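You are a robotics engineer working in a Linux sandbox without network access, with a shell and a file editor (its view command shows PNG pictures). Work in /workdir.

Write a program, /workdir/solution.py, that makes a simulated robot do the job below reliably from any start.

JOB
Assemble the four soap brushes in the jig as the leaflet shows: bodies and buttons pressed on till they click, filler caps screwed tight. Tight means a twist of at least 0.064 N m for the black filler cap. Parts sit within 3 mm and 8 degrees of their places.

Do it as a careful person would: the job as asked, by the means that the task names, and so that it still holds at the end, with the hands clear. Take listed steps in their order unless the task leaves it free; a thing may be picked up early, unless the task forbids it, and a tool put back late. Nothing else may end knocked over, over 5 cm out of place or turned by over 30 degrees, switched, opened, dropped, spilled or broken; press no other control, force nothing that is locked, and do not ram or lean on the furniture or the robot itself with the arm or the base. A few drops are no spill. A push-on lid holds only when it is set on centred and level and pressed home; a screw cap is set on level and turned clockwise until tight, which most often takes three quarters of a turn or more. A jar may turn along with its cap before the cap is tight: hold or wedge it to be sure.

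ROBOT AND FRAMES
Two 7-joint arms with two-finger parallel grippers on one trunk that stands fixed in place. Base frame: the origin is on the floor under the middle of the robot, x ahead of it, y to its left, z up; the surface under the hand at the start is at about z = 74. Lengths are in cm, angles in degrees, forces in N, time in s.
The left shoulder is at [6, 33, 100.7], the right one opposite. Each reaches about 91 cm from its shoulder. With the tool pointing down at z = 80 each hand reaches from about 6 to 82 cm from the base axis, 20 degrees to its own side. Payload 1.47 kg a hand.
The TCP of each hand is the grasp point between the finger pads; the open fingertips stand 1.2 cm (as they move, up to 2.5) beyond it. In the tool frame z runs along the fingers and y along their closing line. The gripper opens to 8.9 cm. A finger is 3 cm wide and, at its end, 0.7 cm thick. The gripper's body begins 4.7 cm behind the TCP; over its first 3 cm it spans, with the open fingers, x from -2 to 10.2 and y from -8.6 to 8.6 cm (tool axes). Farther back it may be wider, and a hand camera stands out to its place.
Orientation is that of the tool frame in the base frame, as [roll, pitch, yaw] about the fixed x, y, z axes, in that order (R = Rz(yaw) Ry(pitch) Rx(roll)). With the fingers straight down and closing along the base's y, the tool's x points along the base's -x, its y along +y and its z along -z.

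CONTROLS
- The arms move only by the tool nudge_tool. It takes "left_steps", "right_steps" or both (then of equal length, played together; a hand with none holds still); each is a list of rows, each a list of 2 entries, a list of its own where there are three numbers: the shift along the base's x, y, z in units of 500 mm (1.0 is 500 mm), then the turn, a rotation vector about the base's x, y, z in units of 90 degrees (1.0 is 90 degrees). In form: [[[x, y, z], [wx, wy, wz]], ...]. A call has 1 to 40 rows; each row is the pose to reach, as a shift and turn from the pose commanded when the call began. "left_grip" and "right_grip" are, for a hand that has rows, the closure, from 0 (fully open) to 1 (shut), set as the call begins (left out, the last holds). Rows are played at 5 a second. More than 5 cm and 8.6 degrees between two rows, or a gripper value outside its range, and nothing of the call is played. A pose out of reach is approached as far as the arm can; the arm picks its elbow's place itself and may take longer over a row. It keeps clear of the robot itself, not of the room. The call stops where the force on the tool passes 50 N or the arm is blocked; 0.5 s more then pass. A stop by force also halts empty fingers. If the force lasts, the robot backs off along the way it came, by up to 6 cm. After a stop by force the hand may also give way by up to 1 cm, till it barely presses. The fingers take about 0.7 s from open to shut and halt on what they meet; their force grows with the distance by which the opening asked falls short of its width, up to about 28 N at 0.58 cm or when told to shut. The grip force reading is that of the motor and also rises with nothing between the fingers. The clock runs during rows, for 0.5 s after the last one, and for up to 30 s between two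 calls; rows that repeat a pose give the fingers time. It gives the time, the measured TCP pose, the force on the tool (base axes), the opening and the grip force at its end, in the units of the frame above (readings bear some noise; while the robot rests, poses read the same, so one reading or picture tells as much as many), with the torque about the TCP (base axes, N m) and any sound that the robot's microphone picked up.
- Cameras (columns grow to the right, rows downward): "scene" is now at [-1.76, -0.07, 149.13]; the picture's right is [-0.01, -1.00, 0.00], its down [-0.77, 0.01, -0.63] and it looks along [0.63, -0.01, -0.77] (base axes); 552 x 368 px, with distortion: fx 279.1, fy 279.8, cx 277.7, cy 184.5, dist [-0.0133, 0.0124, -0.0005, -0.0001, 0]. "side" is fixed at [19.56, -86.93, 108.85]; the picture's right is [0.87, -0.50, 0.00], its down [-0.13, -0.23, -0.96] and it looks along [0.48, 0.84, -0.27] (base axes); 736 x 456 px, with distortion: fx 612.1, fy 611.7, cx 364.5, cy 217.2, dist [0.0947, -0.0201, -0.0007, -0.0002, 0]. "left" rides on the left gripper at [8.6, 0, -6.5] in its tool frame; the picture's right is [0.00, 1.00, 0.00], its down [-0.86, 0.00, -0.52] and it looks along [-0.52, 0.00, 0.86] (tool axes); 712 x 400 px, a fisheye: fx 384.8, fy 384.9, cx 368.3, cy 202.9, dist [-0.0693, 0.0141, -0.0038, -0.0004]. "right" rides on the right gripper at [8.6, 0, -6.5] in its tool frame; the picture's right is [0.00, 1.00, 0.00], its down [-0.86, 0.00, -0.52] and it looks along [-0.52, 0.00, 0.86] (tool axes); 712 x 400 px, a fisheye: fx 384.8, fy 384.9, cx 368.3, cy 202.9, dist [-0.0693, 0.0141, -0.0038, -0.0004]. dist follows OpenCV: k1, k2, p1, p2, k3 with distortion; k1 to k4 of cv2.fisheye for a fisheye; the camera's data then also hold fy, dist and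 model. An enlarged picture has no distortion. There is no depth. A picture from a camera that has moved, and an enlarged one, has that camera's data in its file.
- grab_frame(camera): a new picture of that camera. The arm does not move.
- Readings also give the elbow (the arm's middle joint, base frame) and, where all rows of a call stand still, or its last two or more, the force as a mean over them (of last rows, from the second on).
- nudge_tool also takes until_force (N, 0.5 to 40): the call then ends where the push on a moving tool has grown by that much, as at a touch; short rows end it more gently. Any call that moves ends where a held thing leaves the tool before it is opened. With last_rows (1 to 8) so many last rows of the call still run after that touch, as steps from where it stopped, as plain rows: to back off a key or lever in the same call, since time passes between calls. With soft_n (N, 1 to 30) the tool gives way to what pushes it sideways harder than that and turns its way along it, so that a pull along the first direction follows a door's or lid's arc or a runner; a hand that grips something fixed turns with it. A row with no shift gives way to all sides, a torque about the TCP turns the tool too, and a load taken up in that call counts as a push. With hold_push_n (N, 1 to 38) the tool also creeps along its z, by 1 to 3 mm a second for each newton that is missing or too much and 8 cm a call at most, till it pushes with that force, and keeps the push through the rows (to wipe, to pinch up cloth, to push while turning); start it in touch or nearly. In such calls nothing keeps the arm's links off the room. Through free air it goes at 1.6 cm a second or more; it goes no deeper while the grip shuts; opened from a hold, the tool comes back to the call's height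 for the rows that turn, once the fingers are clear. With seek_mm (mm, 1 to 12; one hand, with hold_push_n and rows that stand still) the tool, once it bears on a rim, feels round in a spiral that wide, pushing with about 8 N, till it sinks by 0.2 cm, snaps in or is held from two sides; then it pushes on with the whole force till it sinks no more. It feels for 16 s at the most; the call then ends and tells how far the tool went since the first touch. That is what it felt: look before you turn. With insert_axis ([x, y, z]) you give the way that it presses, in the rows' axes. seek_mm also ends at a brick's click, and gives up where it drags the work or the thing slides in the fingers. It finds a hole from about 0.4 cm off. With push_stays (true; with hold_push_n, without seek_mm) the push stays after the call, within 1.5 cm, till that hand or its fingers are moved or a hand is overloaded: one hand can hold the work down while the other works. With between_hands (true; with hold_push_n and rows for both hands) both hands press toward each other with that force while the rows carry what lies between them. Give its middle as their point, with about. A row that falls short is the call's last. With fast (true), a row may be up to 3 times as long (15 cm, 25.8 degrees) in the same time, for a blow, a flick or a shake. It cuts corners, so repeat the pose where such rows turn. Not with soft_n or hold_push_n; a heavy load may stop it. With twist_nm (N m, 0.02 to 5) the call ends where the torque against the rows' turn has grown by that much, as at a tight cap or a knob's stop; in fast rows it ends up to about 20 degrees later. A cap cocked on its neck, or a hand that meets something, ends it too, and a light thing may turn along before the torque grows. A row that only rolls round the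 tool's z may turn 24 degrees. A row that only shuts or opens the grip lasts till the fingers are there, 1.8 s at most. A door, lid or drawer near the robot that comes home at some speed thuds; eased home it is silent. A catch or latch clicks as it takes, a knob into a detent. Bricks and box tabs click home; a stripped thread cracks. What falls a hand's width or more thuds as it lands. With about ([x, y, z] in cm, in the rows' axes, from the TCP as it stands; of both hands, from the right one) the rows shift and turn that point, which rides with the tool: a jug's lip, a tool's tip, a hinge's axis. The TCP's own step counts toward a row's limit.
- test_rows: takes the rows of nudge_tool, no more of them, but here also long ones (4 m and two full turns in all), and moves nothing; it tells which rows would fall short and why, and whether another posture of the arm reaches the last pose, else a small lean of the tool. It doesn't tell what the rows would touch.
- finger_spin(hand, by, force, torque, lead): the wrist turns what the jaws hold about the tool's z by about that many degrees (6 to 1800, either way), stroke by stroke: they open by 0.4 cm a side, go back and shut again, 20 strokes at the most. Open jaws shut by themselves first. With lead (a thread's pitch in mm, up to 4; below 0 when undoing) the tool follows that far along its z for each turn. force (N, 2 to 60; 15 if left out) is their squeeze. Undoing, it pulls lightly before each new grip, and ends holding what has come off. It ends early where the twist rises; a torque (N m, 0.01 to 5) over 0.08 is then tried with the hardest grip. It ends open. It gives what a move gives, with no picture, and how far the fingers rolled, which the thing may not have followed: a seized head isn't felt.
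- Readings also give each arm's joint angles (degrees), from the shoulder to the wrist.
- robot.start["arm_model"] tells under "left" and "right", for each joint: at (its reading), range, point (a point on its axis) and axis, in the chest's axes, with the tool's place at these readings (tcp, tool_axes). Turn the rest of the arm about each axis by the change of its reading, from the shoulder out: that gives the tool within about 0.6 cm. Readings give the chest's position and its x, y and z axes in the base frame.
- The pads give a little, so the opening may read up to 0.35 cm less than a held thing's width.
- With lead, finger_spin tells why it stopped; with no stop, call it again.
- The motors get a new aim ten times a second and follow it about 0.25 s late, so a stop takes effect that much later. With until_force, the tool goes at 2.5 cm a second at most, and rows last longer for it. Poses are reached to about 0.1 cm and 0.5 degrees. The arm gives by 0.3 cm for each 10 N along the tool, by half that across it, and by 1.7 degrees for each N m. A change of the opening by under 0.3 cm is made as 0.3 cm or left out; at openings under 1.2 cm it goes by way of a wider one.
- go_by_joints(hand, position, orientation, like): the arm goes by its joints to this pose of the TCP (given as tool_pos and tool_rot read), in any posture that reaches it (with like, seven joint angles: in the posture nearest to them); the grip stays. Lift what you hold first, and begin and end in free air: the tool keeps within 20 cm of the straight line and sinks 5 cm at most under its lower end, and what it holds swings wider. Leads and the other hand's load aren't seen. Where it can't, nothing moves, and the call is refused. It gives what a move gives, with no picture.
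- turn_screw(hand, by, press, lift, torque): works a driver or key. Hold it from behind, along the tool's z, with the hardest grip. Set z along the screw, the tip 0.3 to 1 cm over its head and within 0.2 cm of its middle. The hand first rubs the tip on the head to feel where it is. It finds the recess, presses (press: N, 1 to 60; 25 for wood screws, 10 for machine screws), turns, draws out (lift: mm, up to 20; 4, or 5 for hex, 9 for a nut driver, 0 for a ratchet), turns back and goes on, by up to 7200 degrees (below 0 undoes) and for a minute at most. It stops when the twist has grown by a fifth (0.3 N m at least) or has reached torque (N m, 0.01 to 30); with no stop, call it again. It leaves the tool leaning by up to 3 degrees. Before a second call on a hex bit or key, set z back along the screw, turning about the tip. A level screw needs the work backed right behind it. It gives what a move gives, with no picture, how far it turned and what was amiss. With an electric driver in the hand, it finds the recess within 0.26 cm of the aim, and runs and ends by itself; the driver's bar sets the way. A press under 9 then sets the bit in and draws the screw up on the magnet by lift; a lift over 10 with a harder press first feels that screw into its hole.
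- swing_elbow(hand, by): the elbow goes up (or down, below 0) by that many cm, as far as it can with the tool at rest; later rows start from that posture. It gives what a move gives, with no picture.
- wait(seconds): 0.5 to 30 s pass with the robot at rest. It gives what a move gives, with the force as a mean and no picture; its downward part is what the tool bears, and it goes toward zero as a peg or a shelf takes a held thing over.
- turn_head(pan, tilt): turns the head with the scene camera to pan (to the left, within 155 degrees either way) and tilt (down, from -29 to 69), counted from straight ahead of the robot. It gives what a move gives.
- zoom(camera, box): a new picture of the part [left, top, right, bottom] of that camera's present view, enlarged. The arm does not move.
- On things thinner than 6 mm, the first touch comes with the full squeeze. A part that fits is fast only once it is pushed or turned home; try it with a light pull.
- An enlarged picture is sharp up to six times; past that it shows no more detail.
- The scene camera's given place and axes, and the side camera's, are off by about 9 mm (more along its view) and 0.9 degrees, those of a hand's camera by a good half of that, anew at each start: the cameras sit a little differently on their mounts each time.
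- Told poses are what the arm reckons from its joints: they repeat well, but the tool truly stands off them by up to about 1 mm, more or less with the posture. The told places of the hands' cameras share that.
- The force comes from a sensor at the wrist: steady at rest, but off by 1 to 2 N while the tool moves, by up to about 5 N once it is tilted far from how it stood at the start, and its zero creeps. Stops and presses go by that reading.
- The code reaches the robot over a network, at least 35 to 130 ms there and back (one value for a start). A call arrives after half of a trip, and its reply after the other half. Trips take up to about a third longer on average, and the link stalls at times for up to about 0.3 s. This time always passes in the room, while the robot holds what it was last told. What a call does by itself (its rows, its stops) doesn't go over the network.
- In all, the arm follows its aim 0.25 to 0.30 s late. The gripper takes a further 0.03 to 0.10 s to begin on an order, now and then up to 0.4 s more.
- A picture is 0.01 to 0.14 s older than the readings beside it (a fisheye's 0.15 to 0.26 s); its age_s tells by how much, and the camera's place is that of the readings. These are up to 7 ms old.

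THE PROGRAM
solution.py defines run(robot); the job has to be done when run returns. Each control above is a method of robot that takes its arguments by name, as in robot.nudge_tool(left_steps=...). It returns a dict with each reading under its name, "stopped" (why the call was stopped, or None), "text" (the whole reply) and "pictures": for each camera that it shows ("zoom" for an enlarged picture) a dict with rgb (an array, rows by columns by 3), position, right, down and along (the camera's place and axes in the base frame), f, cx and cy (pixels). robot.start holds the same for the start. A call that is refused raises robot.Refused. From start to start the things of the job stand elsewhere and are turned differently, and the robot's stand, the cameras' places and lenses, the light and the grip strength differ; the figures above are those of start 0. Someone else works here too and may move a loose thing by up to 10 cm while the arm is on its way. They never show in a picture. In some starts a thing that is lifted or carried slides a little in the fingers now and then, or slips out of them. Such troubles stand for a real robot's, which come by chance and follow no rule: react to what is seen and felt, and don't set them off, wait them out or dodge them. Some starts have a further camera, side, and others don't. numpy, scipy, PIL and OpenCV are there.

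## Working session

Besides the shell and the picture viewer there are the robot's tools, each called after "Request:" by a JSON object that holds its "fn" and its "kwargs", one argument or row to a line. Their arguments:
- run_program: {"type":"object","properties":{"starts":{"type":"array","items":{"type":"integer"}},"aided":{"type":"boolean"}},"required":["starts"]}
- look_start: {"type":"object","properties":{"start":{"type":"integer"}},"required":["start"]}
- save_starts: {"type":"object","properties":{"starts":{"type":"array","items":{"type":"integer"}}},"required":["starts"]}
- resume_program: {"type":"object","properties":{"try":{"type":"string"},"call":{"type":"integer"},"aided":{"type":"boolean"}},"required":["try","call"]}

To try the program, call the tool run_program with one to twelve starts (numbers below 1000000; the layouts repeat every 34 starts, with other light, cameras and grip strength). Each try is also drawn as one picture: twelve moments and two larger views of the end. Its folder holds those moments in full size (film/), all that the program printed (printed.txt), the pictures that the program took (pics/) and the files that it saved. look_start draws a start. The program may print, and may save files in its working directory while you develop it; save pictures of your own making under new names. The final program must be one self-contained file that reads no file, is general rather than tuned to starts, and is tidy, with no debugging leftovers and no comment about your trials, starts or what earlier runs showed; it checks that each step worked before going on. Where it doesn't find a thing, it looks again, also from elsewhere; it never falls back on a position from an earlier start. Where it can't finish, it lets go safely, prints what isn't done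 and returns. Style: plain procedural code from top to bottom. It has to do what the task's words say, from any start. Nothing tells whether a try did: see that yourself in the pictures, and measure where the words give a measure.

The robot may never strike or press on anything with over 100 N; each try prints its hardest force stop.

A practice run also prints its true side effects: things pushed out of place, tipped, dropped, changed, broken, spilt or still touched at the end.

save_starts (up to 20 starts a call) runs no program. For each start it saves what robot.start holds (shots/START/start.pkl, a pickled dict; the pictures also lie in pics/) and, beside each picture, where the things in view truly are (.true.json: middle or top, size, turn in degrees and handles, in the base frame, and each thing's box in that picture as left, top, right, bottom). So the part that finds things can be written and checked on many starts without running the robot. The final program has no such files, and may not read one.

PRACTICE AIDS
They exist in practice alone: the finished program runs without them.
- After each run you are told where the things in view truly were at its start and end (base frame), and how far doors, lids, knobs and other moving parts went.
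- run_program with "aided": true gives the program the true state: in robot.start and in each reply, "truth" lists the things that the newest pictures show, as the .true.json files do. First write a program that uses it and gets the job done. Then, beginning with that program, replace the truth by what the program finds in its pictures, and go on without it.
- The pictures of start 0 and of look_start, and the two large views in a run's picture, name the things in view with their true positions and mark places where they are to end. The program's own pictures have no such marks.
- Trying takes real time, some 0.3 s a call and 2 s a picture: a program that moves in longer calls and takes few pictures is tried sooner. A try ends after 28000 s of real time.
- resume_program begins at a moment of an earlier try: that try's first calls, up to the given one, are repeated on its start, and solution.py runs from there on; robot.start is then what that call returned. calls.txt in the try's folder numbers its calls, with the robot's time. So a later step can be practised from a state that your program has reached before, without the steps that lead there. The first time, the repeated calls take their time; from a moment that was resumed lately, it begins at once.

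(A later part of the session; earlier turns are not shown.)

Request:
{"fn": "run_program", "kwargs": {
  "starts": [0,2,3,8,18,20,21,7,12,15,16,9],
  "aided": true
}}

```text
start 0: the program ran to its end; ended at 1460 s after 1015 calls; force stops 0; side effects: none; picture: runs/017_start0/film.png
truly, at the start (base frame, cm): green bristle pad middle [73.7, -34.1, 76.2], turned -24.0 degrees; pump plunger middle [50.6, -16.6, 75.2], turned 159.0 degrees; blue bristle pad middle [78.1, -19.2, 76.2], turned 55.0 degrees; pump plunger middle [45.1, -34.1, 75.2], turned 147.0 degrees; pink bristle pad middle [77.1, -44.0, 75.8], turned -80.0 degrees; pump plunger middle [66.7, -21.4, 76.1], turned -47.0 degrees; yellow bristle pad middle [73.5, -25.8, 76.2], turned -90.0 degrees; pump plunger middle [51.1, -38.7, 75.2], turned 87.0 degrees; green brush body middle [56.2, 31.4, 76.3], turned 92.0 degrees; orange button middle [53.5, -21.0, 74.6], turned -102.0 degrees; black filler cap middle [58.0, -20.0, 75.6], turned -90.0 degrees; blue brush body middle [66.3, 18.7, 76.3], turned -90.0 degrees; orange button middle [63.7, -30.6, 75.5], turned -78.0 degrees; black filler cap middle [45.6, -24.2, 74.7], turned -16.0 degrees; pink brush body middle [66.3, 36.7, 76.3], turned -90.0 degrees; orange button middle [63.4, -22.3, 75.5], turned 5.0 degrees
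truly, at the end (base frame, cm): green bristle pad middle [61.1, 9.6, 77.4], turned -91.0 degrees; pump plunger middle [61.0, 3.0, 79.9], turned 166.0 degrees; blue bristle pad middle [60.9, 3.0, 77.4], turned 90.0 degrees; pump plunger middle [61.2, -10.2, 79.9], turned 157.0 degrees; pink bristle pad middle [61.1, -3.6, 77.4], turned -91.0 degrees; pump plunger middle [61.1, -3.5, 79.9], turned -31.0 degrees; yellow bristle pad middle [61.1, -10.2, 77.4], turned -91.0 degrees; pump plunger middle [61.1, 9.7, 79.9], turned 127.0 degrees; green brush body middle [66.5, 9.5, 79.6], turned -91.0 degrees; orange button middle [61.1, -10.2, 80.9], turned -55.0 degrees; black filler cap middle [72.3, 9.4, 81.0], turned -47.0 degrees; blue brush body middle [66.3, 3.0, 79.6], turned -91.0 degrees; orange button middle [60.9, 3.0, 80.9], turned -22.0 degrees; black filler cap middle [72.3, -3.7, 81.0], turned 41.0 degrees; pink brush body middle [66.5, -3.7, 79.6], turned -91.0 degrees; orange button middle [61.1, -3.6, 80.9], turned 55.0 degrees

start 2: the program ran to its end; ended at 1518 s after 983 calls; force stops 0; side effects: none; picture: runs/017_start2/film.png
truly, at the start (base frame, cm): green bristle pad middle [75.7, -34.4, 76.2], turned 162.0 degrees; pump plunger middle [63.6, -33.8, 76.1], turned -139.0 degrees; blue bristle pad middle [82.2, 6.4, 75.3], turned -45.0 degrees; pump plunger middle [70.3, -17.7, 76.1], turned -66.0 degrees; pink bristle pad middle [79.9, -25.9, 75.8], turned -27.0 degrees; pump plunger middle [59.1, -17.2, 76.1], turned 147.0 degrees; yellow bristle pad middle [79.5, -43.3, 75.8], turned -179.0 degrees; pump plunger middle [58.3, -41.8, 76.1], turned 155.0 degrees; green brush body middle [66.3, 30.7, 76.3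], turned -90.0 degrees; orange button middle [38.2, -26.9, 74.6], turned -180.0 degrees; black filler cap middle [44.5, -19.3, 74.7], turned 90.0 degrees; blue brush body middle [66.3, 18.7, 76.3], turned -90.0 degrees; orange button middle [52.6, -17.3, 74.6], turned -105.0 degrees; black filler cap middle [62.5, -21.8, 75.6], turned -60.0 degrees; pink brush body middle [59.0, 40.2, 76.3], turned 98.0 degrees; orange button middle [62.4, -27.2, 75.5], turned 91.0 degrees
truly, at the end (base frame, cm): green bristle pad middle [61.0, 9.6, 77.4], turned 89.0 degrees; pump plunger middle [61.0, 9.6, 79.9], turned -92.0 degrees; blue bristle pad middle [61.0, 3.0, 77.4], turned -91.0 degrees; pump plunger middle [61.1, -3.6, 79.9], turned -48.0 degrees; pink bristle pad middle [61.1, -3.6, 77.4], turned 89.0 degrees; pump plunger middle [61.1, -10.3, 79.9], turned 148.0 degrees; yellow bristle pad middle [61.0, -10.2, 77.4], turned -91.0 degrees; pump plunger middle [61.0, 3.0, 79.9], turned -168.0 degrees; green brush body middle [66.4, 9.5, 79.6], turned -91.0 degrees; orange button middle [61.0, -10.2, 80.9], turned -160.0 degrees; black filler cap middle [72.2, 9.4, 81.0], turned 173.0 degrees; blue brush body middle [66.3, 2.9, 79.6], turned -91.0 degrees; orange button middle [61.1, -3.6, 80.9], turned -81.0 degrees; black filler cap middle [72.2, 2.8, 81.0], turned 2.0 degrees; pink brush body middle [66.4, -3.7, 79.6], turned -91.0 degrees; orange button middle [61.0, 3.0, 80.9], turned 121.0 degrees

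start 3: the program ran to its end; ended at 1611 s after 1081 calls; force stops 0; side effects: none; picture: runs/017_start3/film.png
truly, at the start (base frame, cm): green bristle pad middle [76.8, -28.8, 75.8], turned -102.0 degrees; pump plunger middle [58.0, 0.0, 75.2], turned 21.0 degrees; blue bristle pad middle [87.9, -4.9, 75.3], turned -46.0 degrees; pump plunger middle [73.6, -13.2, 76.1], turned 119.0 degrees; pink bristle pad middle [77.5, -15.6, 76.2], turned 3.0 degrees; pump plunger middle [50.7, 1.0, 75.2], turned -15.0 degrees; yellow bristle pad middle [84.9, -21.5, 75.8], turned -94.0 degrees; pump plunger middle [67.4, -25.3, 76.1], turned -90.0 degrees; green brush body middle [71.3, 45.7, 76.3], turned -90.0 degrees; orange button middle [67.8, -5.0, 75.5], turned -90.0 degrees; black filler cap middle [58.9, -3.8, 75.2], turned -1.0 degrees; blue brush body middle [71.3, 33.7, 76.3], turned -90.0 degrees; orange button middle [68.9, -12.0, 75.5], turned 26.0 degrees; black filler cap middle [54.2, -7.4, 74.7], turned 35.0 degrees; pink brush body middle [71.3, 51.7, 76.3], turned -90.0 degrees; orange button middle [58.3, -12.8, 74.6], turned 90.0 degrees
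truly, at the end (base frame, cm): green bristle pad middle [66.3, 24.5, 77.4], turned -91.0 degrees; pump plunger middle [66.3, 17.8, 79.9], turned 65.0 degrees; blue bristle pad middle [66.2, 17.8, 77.4], turned -92.0 degrees; pump plunger middle [66.2, 4.6, 79.9], turned 137.0 degrees; pink bristle pad middle [66.0, 11.3, 77.4], turned 89.0 degrees; pump plunger middle [66.3, 24.5, 79.9], turned 5.0 degrees; yellow bristle pad middle [66.2, 4.7, 77.4], turned -91.0 degrees; pump plunger middle [66.1, 11.2, 79.9], turned -70.0 degrees; green brush body middle [71.6, 24.4, 79.6], turned -91.0 degrees; orange button middle [66.2, 17.8, 80.9], turned -76.0 degrees; black filler cap middle [77.2, 11.1, 81.0], turned 164.0 degrees; blue brush body middle [71.6, 17.8, 79.6], turned -91.0 degrees; orange button middle [66.0, 11.3, 80.9], turned 43.0 degrees; black filler cap middle [77.4, 17.7, 81.0], turned 112.0 degrees; pink brush body middle [71.4, 11.2, 79.6], turned -91.0 degrees; orange button middle [66.3, 24.5, 80.9], turned 72.0 degrees

start 8: the program ran to its end; ended at 2904 s after 1540 calls; force stops 0; side effects: none; picture: runs/017_start8/film.png
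truly, at the start (base frame, cm): green bristle pad middle [63.5, -26.6, 76.2], turned -90.0 degrees; pump plunger middle [58.2, -11.4, 76.1], turned 143.0 degrees; blue bristle pad middle [72.3, -7.3, 75.3], turned -179.0 degrees; pump plunger middle [41.2, -29.3, 75.2], turned -114.0 degrees; pink bristle pad middle [69.7, -33.5, 75.9], turned 129.0 degrees; pump plunger middle [55.9, -18.2, 76.1], turned -14.0 degrees; yellow bristle pad middle [63.5, -20.8, 76.2], turned -90.0 degrees; pump plunger middle [41.3, -36.3, 75.2], turned 146.0 degrees; green brush body middle [54.9, 34.9, 76.3], turned -87.0 degrees; orange button middle [44.8, -17.0, 75.5], turned -152.0 degrees; black filler cap middle [28.1, -13.6, 74.7], turned -12.0 degrees; blue brush body middle [56.3, 23.7, 76.3], turned -90.0 degrees; orange button middle [37.5, -15.7, 74.6], turned 42.0 degrees; black filler cap middle [41.1, -12.6, 74.7], turned -126.0 degrees; pink brush body middle [56.3, 41.7, 76.3], turned -90.0 degrees; orange button middle [36.8, -22.2, 74.6], turned -170.0 degrees
truly, at the end (base frame, cm): green bristle pad middle [51.0, 14.5, 77.4], turned -91.0 degrees; pump plunger middle [51.1, 14.4, 79.9], turned 150.0 degrees; blue bristle pad middle [51.2, 7.9, 77.4], turned -91.0 degrees; pump plunger middle [51.1, -5.5, 79.9], turned -84.0 degrees; pink bristle pad middle [51.1, 1.3, 77.4], turned 89.0 degrees; pump plunger middle [51.3, 7.9, 79.9], turned 19.0 degrees; yellow bristle pad middle [51.0, -5.5, 77.4], turned -89.0 degrees; pump plunger middle [51.2, 1.3, 79.9], turned -174.0 degrees; green brush body middle [56.4, 14.4, 79.6], turned -91.0 degrees; orange button middle [51.0, 14.5, 80.9], turned -138.0 degrees; black filler cap middle [28.1, -13.6, 74.7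], turned -12.0 degrees; blue brush body middle [56.6, 7.8, 79.6], turned -91.0 degrees; orange button middle [51.2, 7.9, 80.9], turned 110.0 degrees; black filler cap middle [62.3, 1.1, 81.0], turned 86.0 degrees; pink brush body middle [56.4, 1.2, 79.6], turned -91.0 degrees; orange button middle [51.1, 1.3, 80.9], turned -137.0 degrees
Not done: the yellow brush, from its cap on.

start 18: the program ran to its end; ended at 1486 s after 1032 calls; force stops 0; side effects: none; picture: runs/017_start18/film.png
truly, at the start (base frame, cm): green bristle pad middle [72.1, -17.5, 76.2], turned 12.0 degrees; pump plunger middle [64.1, -14.3, 76.1], turned 89.0 degrees; blue bristle pad middle [68.5, -5.0, 76.2], turned -90.0 degrees; pump plunger middle [48.6, -19.8, 74.6], turned -91.0 degrees; pink bristle pad middle [70.7, -26.0, 76.2], turned -112.0 degrees; pump plunger middle [61.1, -18.1, 76.1], turned -102.0 degrees; yellow bristle pad middle [68.5, -10.8, 76.2], turned -90.0 degrees; pump plunger middle [52.2, -32.2, 75.2], turned 109.0 degrees; green brush body middle [61.3, 45.7, 76.3], turned -90.0 degrees; orange button middle [49.1, -4.3, 75.2], turned -2.0 degrees; black filler cap middle [41.7, -3.8, 74.7], turned 10.0 degrees; blue brush body middle [61.3, 33.7, 76.3], turned -90.0 degrees; orange button middle [58.7, -6.9, 75.5], turned -14.0 degrees; black filler cap middle [53.0, -10.8, 75.6], turned -90.0 degrees; pink brush body middle [62.0, 52.2, 76.3], turned -102.0 degrees; orange button middle [49.0, -11.5, 75.2], turned 107.0 degrees
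truly, at the end (base frame, cm): green bristle pad middle [56.1, 24.5, 77.4], turned 89.0 degrees; pump plunger middle [56.1, 24.5, 79.9], turned 100.0 degrees; blue bristle pad middle [56.1, 17.9, 77.4], turned -92.0 degrees; pump plunger middle [53.6, -9.0, 75.5], turned 98.0 degrees; pink bristle pad middle [56.0, 11.3, 77.4], turned -90.0 degrees; pump plunger middle [56.2, 17.9, 79.9], turned -83.0 degrees; yellow bristle pad middle [49.1, 3.6, 76.2], turned -82.0 degrees; pump plunger middle [56.0, 11.4, 79.9], turned 154.0 degrees; green brush body middle [61.4, 24.4, 79.6], turned -91.0 degrees; orange button middle [56.1, 17.9, 80.9], turned -19.0 degrees; black filler cap middle [67.3, 17.7, 81.0], turned 87.0 degrees; blue brush body middle [61.4, 17.8, 79.6], turned -91.0 degrees; orange button middle [56.0, 24.5, 80.9], turned 18.0 degrees; black filler cap middle [67.2, 24.3, 81.0], turned 28.0 degrees; pink brush body middle [61.3, 11.2, 79.6], turned -91.0 degrees; orange button middle [56.0, 4.6, 79.7], turned 142.0 degrees
Not done: the yellow brush, from its button on.

start 20: the program ran to its end; ended at 2365 s after 1328 calls; force stops 0; side effects: none; picture: runs/017_start20/film.png
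truly, at the start (base frame, cm): green bristle pad middle [70.2, -28.5, 75.8], turned 23.0 degrees; pump plunger middle [58.7, -21.7, 76.1], turned 44.0 degrees; blue bristle pad middle [67.8, -19.4, 76.2], turned -169.0 degrees; pump plunger middle [39.8, -35.4, 75.2], turned 116.0 degrees; pink bristle pad middle [66.0, -40.7, 76.2], turned -41.0 degrees; pump plunger middle [44.8, -34.4, 76.1], turned 140.0 degrees; yellow bristle pad middle [63.5, -25.8, 76.2], turned -90.0 degrees; pump plunger middle [60.5, -44.3, 75.2], turned -52.0 degrees; green brush body middle [56.4, 30.7, 76.3], turned -90.0 degrees; orange button middle [44.0, -21.8, 75.2], turned 35.0 degrees; black filler cap middle [49.8, -17.6, 75.6], turned -105.0 degrees; blue brush body middle [56.4, 18.7, 76.3], turned -90.0 degrees; orange button middle [47.6, -30.3, 75.5], turned 70.0 degrees; black filler cap middle [43.8, -26.1, 75.1], turned -5.0 degrees; pink brush body middle [56.4, 36.7, 76.3], turned -90.0 degrees; orange button middle [52.8, -31.6, 75.5], turned -90.0 degrees
truly, at the end (base frame, cm): green bristle pad middle [51.3, 9.6, 77.4], turned 89.0 degrees; pump plunger middle [51.0, 3.1, 79.9], turned 81.0 degrees; blue bristle pad middle [51.0, 3.0, 77.4], turned -90.0 degrees; pump plunger middle [51.0, -10.2, 79.9], turned 143.0 degrees; pink bristle pad middle [51.1, -3.6, 77.4], turned -91.0 degrees; pump plunger middle [51.1, -3.6, 79.9], turned 176.0 degrees; yellow bristle pad middle [51.0, -10.3, 77.4], turned -90.0 degrees; pump plunger middle [51.3, 9.6, 79.9], turned 7.0 degrees; green brush body middle [56.6, 9.5, 79.6], turned -91.0 degrees; orange button middle [51.0, -3.6, 80.9], turned 43.0 degrees; black filler cap middle [62.5, 9.4, 81.0], turned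 -29.0 degrees; blue brush body middle [56.4, 2.9, 79.6], turned -91.0 degrees; orange button middle [51.0, 3.0, 80.9], turned 111.0 degrees; black filler cap middle [62.2, -3.7, 81.0], turned 147.0 degrees; pink brush body middle [56.4, -3.6, 79.6], turned -90.0 degrees; orange button middle [51.3, 9.6, 80.9], turned -56.0 degrees
Not done: the yellow brush, from its cap on.

start 21: the program ran to its end; ended at 1434 s after 966 calls; force stops 0; side effects: none; picture: runs/017_start21/film.png
truly, at the start (base frame, cm): green bristle pad middle [75.0, -26.4, 75.8], turned 25.0 degrees; pump plunger middle [46.5, -13.9, 74.6], turned 88.0 degrees; blue bristle pad middle [76.3, 3.4, 75.3], turned -166.0 degrees; pump plunger middle [62.5, -25.8, 76.1], turned -90.0 degrees; pink bristle pad middle [73.9, -34.3, 76.0], turned 92.0 degrees; pump plunger middle [46.1, -33.7, 75.2], turned 55.0 degrees; yellow bristle pad middle [67.1, -31.9, 76.2], turned -87.0 degrees; pump plunger middle [59.4, -46.2, 75.2], turned 25.0 degrees; green brush body middle [48.7, 26.5, 76.0], turned -175.0 degrees; orange button middle [48.3, -23.8, 74.6], turned 102.0 degrees; black filler cap middle [37.5, -18.6, 74.7], turned 145.0 degrees; blue brush body middle [61.3, 18.7, 76.3], turned -90.0 degrees; orange button middle [52.6, -24.0, 75.5], turned 66.0 degrees; black filler cap middle [56.9, -21.7, 75.6], turned -173.0 degrees; pink brush body middle [61.3, 36.7, 76.3], turned -90.0 degrees; orange button middle [57.8, -31.6, 75.5], turned -90.0 degrees
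truly, at the end (base frame, cm): green bristle pad middle [56.0, 9.5, 77.4], turned 89.0 degrees; pump plunger middle [56.1, -10.4, 79.9], turned -46.0 degrees; blue bristle pad middle [56.0, 2.9, 77.4], turned -91.0 degrees; pump plunger middle [56.0, 3.0, 79.9], turned -62.0 degrees; pink bristle pad middle [56.2, -3.7, 77.4], turned 89.0 degrees; pump plunger middle [56.3, -3.8, 79.9], turned 87.0 degrees; yellow bristle pad middle [56.1, -10.3, 77.4], turned -91.0 degrees; pump plunger middle [56.0, 9.5, 79.9], turned 89.0 degrees; green brush body middle [61.3, 9.4, 79.6], turned -91.0 degrees; orange button middle [56.1, -10.3, 80.9], turned 123.0 degrees; black filler cap middle [67.3, -10.5, 81.0], turned -172.0 degrees; blue brush body middle [61.4, 2.8, 79.6], turned -91.0 degrees; orange button middle [56.0, 9.5, 80.9], turned 104.0 degrees; black filler cap middle [67.2, 9.3, 81.0], turned -102.0 degrees; pink brush body middle [61.6, -3.8, 79.6], turned -91.0 degrees; orange button middle [56.0, 2.9, 80.9], turned -69.0 degrees

start 7: the program ran to its end; ended at 1542 s after 1010 calls; force stops 0; side effects: none; picture: runs/017_start7/film.png
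truly, at the start (base frame, cm): green bristle pad middle [79.7, -33.3, 75.7], turned -44.0 degrees; pump plunger middle [70.0, -7.9, 76.1], turned 43.0 degrees; blue bristle pad middle [82.0, 5.1, 75.3], turned -108.0 degrees; pump plunger middle [63.6, -23.9, 76.1], turned -177.0 degrees; pink bristle pad middle [75.5, -23.2, 76.2], turned 26.0 degrees; pump plunger middle [70.1, -11.5, 76.1], turned 172.0 degrees; yellow bristle pad middle [73.2, -16.8, 76.2], turned -173.0 degrees; pump plunger middle [54.1, -32.0, 75.2], turned -109.0 degrees; green brush body middle [66.3, 40.7, 76.3], turned -90.0 degrees; orange button middle [56.2, -11.5, 75.5], turned -1.0 degrees; black filler cap middle [52.8, -7.3, 74.7], turned -114.0 degrees; blue brush body middle [62.9, 28.8, 76.3], turned 99.0 degrees; orange button middle [62.8, -15.8, 75.5], turned -90.0 degrees; black filler cap middle [58.1, -20.1, 75.6], turned 15.0 degrees; pink brush body middle [61.7, 47.2, 76.3], turned -99.0 degrees; orange button middle [51.0, -12.7, 74.6], turned -126.0 degrees
truly, at the end (base frame, cm): green bristle pad middle [61.1, 19.5, 77.4], turned 90.0 degrees; pump plunger middle [61.2, -0.3, 79.9], turned 57.0 degrees; blue bristle pad middle [61.0, 12.9, 77.4], turned -91.0 degrees; pump plunger middle [61.0, 6.3, 79.9], turned -154.0 degrees; pink bristle pad middle [61.0, 6.3, 77.4], turned 89.0 degrees; pump plunger middle [61.1, 19.5, 79.9], turned -162.0 degrees; yellow bristle pad middle [61.1, -0.3, 77.4], turned 89.0 degrees; pump plunger middle [61.0, 12.8, 79.9], turned -67.0 degrees; green brush body middle [66.5, 19.4, 79.6], turned -91.0 degrees; orange button middle [61.1, 19.5, 80.9], turned 18.0 degrees; black filler cap middle [72.3, 19.3, 81.0], turned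 -87.0 degrees; blue brush body middle [66.3, 12.8, 79.6], turned -91.0 degrees; orange button middle [61.0, 6.3, 80.9], turned -76.0 degrees; black filler cap middle [72.2, 6.1, 81.0], turned 84.0 degrees; pink brush body middle [66.3, 6.2, 79.6], turned -91.0 degrees; orange button middle [61.0, 12.9, 80.9], turned -93.0 degrees

start 12: the program ran to its end; ended at 1579 s after 1040 calls; force stops 0; side effects: none; picture: runs/017_start12/film.png
truly, at the start (base frame, cm): green bristle pad middle [84.6, -28.6, 75.8], turned 34.0 degrees; pump plunger middle [64.5, -20.0, 76.1], turned -148.0 degrees; blue bristle pad middle [86.8, -2.3, 75.3], turned 63.0 degrees; pump plunger middle [69.5, -6.1, 76.1], turned -35.0 degrees; pink bristle pad middle [76.8, -25.9, 76.2], turned 95.0 degrees; pump plunger middle [72.9, -13.9, 76.1], turned 47.0 degrees; yellow bristle pad middle [83.1, -20.0, 76.2], turned -25.0 degrees; pump plunger middle [55.8, -31.7, 75.2], turned -34.0 degrees; green brush body middle [71.3, 45.7, 76.3], turned -90.0 degrees; orange button middle [44.5, -13.9, 74.6], turned 33.0 degrees; black filler cap middle [61.6, -9.4, 75.6], turned 138.0 degrees; blue brush body middle [71.3, 33.7, 76.3], turned -90.0 degrees; orange button middle [68.2, -15.6, 75.5], turned -139.0 degrees; black filler cap middle [49.7, -3.2, 74.7], turned -20.0 degrees; pink brush body middle [71.3, 51.7, 76.3], turned -90.0 degrees; orange button middle [58.4, -15.2, 74.6], turned -73.0 degrees
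truly, at the end (base frame, cm): green bristle pad middle [66.2, 24.5, 77.4], turned 89.0 degrees; pump plunger middle [66.1, 17.8, 79.9], turned -120.0 degrees; blue bristle pad middle [66.0, 17.9, 77.4], turned 89.0 degrees; pump plunger middle [66.2, 24.5, 79.9], turned -19.0 degrees; pink bristle pad middle [66.1, 11.3, 77.4], turned 89.0 degrees; pump plunger middle [66.1, 11.2, 79.9], turned 59.0 degrees; yellow bristle pad middle [66.2, 4.5, 77.4], turned 90.0 degrees; pump plunger middle [66.2, 4.4, 79.9], turned -4.0 degrees; green brush body middle [71.5, 24.4, 79.6], turned -91.0 degrees; orange button middle [66.2, 24.5, 80.9], turned 72.0 degrees; black filler cap middle [77.4, 24.3, 81.0], turned -134.0 degrees; blue brush body middle [71.4, 17.8, 79.6], turned -91.0 degrees; orange button middle [66.0, 17.9, 80.9], turned -119.0 degrees; black filler cap middle [77.2, 17.7, 81.0], turned 57.0 degrees; pink brush body middle [71.5, 11.2, 79.6], turned -91.0 degrees; orange button middle [66.2, 4.5, 80.9], turned -38.0 degrees

start 15: the program ran to its end; ended at 1412 s after 1004 calls; force stops 0; side effects: none; picture: runs/017_start15/film.png
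truly, at the start (base frame, cm): green bristle pad middle [73.5, -31.6, 76.2], turned -90.0 degrees; pump plunger middle [55.2, -36.1, 76.1], turned 35.0 degrees; blue bristle pad middle [81.1, -18.7, 75.3], turned -154.0 degrees; pump plunger middle [64.1, -18.5, 76.1], turned -88.0 degrees; pink bristle pad middle [77.5, -37.6, 76.2], turned -54.0 degrees; pump plunger middle [65.5, -33.7, 76.1], turned -125.0 degrees; yellow bristle pad middle [73.5, -25.8, 76.2], turned -90.0 degrees; pump plunger middle [64.8, -38.9, 76.1], turned 112.0 degrees; green brush body middle [66.3, 30.7, 76.3], turned -90.0 degrees; orange button middle [46.4, -21.8, 74.6], turned -27.0 degrees; black filler cap middle [60.0, -18.0, 75.6], turned 123.0 degrees; blue brush body middle [66.3, 18.7, 76.3], turned -90.0 degrees; orange button middle [47.1, -28.2, 74.6], turned -44.0 degrees; black filler cap middle [61.1, -24.6, 75.6], turned -25.0 degrees; pink brush body middle [61.7, 38.7, 76.3], turned -79.0 degrees; orange button middle [52.4, -21.3, 74.6], turned 47.0 degrees
truly, at the end (base frame, cm): green bristle pad middle [61.1, 9.6, 77.4], turned -91.0 degrees; pump plunger middle [61.1, -3.5, 79.9], turned 73.0 degrees; blue bristle pad middle [61.1, 3.0, 77.4], turned -90.0 degrees; pump plunger middle [61.2, 9.6, 79.9], turned -57.0 degrees; pink bristle pad middle [61.1, -3.6, 77.4], turned -90.0 degrees; pump plunger middle [61.3, -10.2, 79.9], turned -116.0 degrees; yellow bristle pad middle [61.2, -10.2, 77.4], turned -91.0 degrees; pump plunger middle [61.2, 3.0, 79.9], turned 144.0 degrees; green brush body middle [66.5, 9.5, 79.6], turned -91.0 degrees; orange button middle [61.1, 3.0, 80.9], turned -17.0 degrees; black filler cap middle [72.3, 9.4, 81.0],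 turned -139.0 degrees; blue brush body middle [66.5, 2.9, 79.6], turned -91.0 degrees; orange button middle [61.1, -3.6, 80.9], turned -24.0 degrees; black filler cap middle [72.3, 2.9, 81.0], turned 48.0 degrees; pink brush body middle [66.4, -3.7, 79.6], turned -91.0 degrees; orange button middle [61.1, 9.6, 80.9], turned 63.0 degrees

start 16: the program ran to its end; ended at 67 s after 39 calls; force stops 0; side effects: none; picture: runs/017_start16/film.png
truly, at the start (base frame, cm): green bristle pad middle [71.2, -47.1, 76.2], turned -122.0 degrees; pump plunger middle [67.6, -27.3, 76.1], turned -87.0 degrees; blue bristle pad middle [82.6, -7.0, 75.3], turned 40.0 degrees; pump plunger middle [67.1, -38.1, 76.1], turned -168.0 degrees; pink bristle pad middle [79.3, -46.7, 75.9], turned 85.0 degrees; pump plunger middle [47.3, -38.4, 75.2], turned 60.0 degrees; yellow bristle pad middle [73.5, -30.8, 76.2], turned -90.0 degrees; pump plunger middle [57.3, -47.2, 76.1], turned -112.0 degrees; green brush body middle [66.4, 25.7, 76.3], turned -90.0 degrees; orange button middle [57.3, -27.1, 75.5], turned -10.0 degrees; black filler cap middle [43.5, -26.6, 74.7], turned -177.0 degrees; blue brush body middle [66.4, 13.7, 76.3], turned -90.0 degrees; orange button middle [58.3, -23.0, 75.5], turned -149.0 degrees; black filler cap middle [53.3, -23.4, 74.7], turned -180.0 degrees; pink brush body middle [60.6, 32.8, 76.3], turned -73.0 degrees; orange button middle [56.4, -36.8, 75.5], turned 89.0 degrees
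truly, at the end (base frame, cm): green bristle pad middle [71.2, -47.1, 76.2], turned -122.0 degrees; pump plunger middle [67.6, -27.3, 76.1], turned -87.0 degrees; blue bristle pad middle [82.6, -7.0, 75.3], turned 40.0 degrees; pump plunger middle [67.1, -38.1, 76.1], turned -168.0 degrees; pink bristle pad middle [79.3, -46.7, 75.9], turned 85.0 degrees; pump plunger middle [47.3, -38.4, 75.2], turned 60.0 degrees; yellow bristle pad middle [73.5, -30.8, 76.2], turned -90.0 degrees; pump plunger middle [57.3, -47.2, 76.1], turned -112.0 degrees; green brush body middle [66.4, 25.7, 76.3], turned -90.0 degrees; orange button middle [57.3, -27.1, 75.5], turned -10.0 degrees; black filler cap middle [43.5, -26.6, 74.7], turned -177.0 degrees; blue brush body middle [66.4, 13.7, 76.3], turned -90.0 degrees; orange button middle [58.3, -23.0, 75.5], turned -149.0 degrees; black filler cap middle [53.3, -23.4, 74.7], turned -180.0 degrees; pink brush body middle [60.6, 32.8, 76.3], turned -73.0 degrees; orange button middle [56.4, -36.8, 75.5], turned 89.0 degrees
Nothing is done: the jig and its labels were not found.

start 9: the program ran to its end; ended at 1478 s after 1042 calls; force stops 0; side effects: none; picture: runs/017_start9/film.png
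truly, at the start (base frame, cm): green bristle pad middle [68.5, -31.6, 76.2], turned -90.0 degrees; pump plunger middle [61.7, -33.6, 76.1], turned 101.0 degrees; blue bristle pad middle [76.1, 4.6, 75.3], turned 55.0 degrees; pump plunger middle [48.9, -34.8, 75.2], turned -9.0 degrees; pink bristle pad middle [67.3, -36.3, 76.2], turned 85.0 degrees; pump plunger middle [62.3, -17.3, 76.1], turned -152.0 degrees; yellow bristle pad middle [68.5, -25.8, 76.2], turned -90.0 degrees; pump plunger middle [45.2, -39.1, 75.2], turned -81.0 degrees; green brush body middle [65.5, 30.8, 76.3], turned -92.0 degrees; orange button middle [57.8, -20.0, 75.5], turned -90.0 degrees; black filler cap middle [56.2, -24.9, 75.6], turned -145.0 degrees; blue brush body middle [61.3, 18.7, 76.3], turned -90.0 degrees; orange button middle [51.2, -25.8, 75.5], turned -35.0 degrees; black filler cap middle [40.5, -21.4, 74.7], turned 80.0 degrees; pink brush body middle [61.3, 36.7, 76.3], turned -90.0 degrees; orange button middle [56.9, -30.2, 75.5], turned -66.0 degrees
truly, at the end (base frame, cm): green bristle pad middle [56.0, 9.6, 77.4], turned -91.0 degrees; pump plunger middle [56.0, 9.5, 79.9], turned 149.0 degrees; blue bristle pad middle [56.1, 3.0, 77.4], turned 90.0 degrees; pump plunger middle [56.1, -10.1, 79.9], turned 72.0 degrees; pink bristle pad middle [56.3, -3.6, 77.4], turned 89.0 degrees; pump plunger middle [56.1, 3.1, 79.9], turned -133.0 degrees; yellow bristle pad middle [56.0, -10.2, 77.4], turned -91.0 degrees; pump plunger middle [56.3, -3.5, 79.9], turned -44.0 degrees; green brush body middle [61.3, 9.5, 79.6], turned -91.0 degrees; orange button middle [56.0, 9.6, 80.9], turned -45.0 degrees; black filler cap middle [67.2, 9.4, 81.0], turned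 -72.0 degrees; blue brush body middle [61.4, 3.0, 79.6], turned -91.0 degrees; orange button middle [56.2, -3.6, 80.9], turned 35.0 degrees; black filler cap middle [67.4, -3.8, 81.0], turned 139.0 degrees; pink brush body middle [61.6, -3.7, 79.6], turned -91.0 degrees; orange button middle [56.0, -10.2, 80.9], turned -34.0 degrees
```

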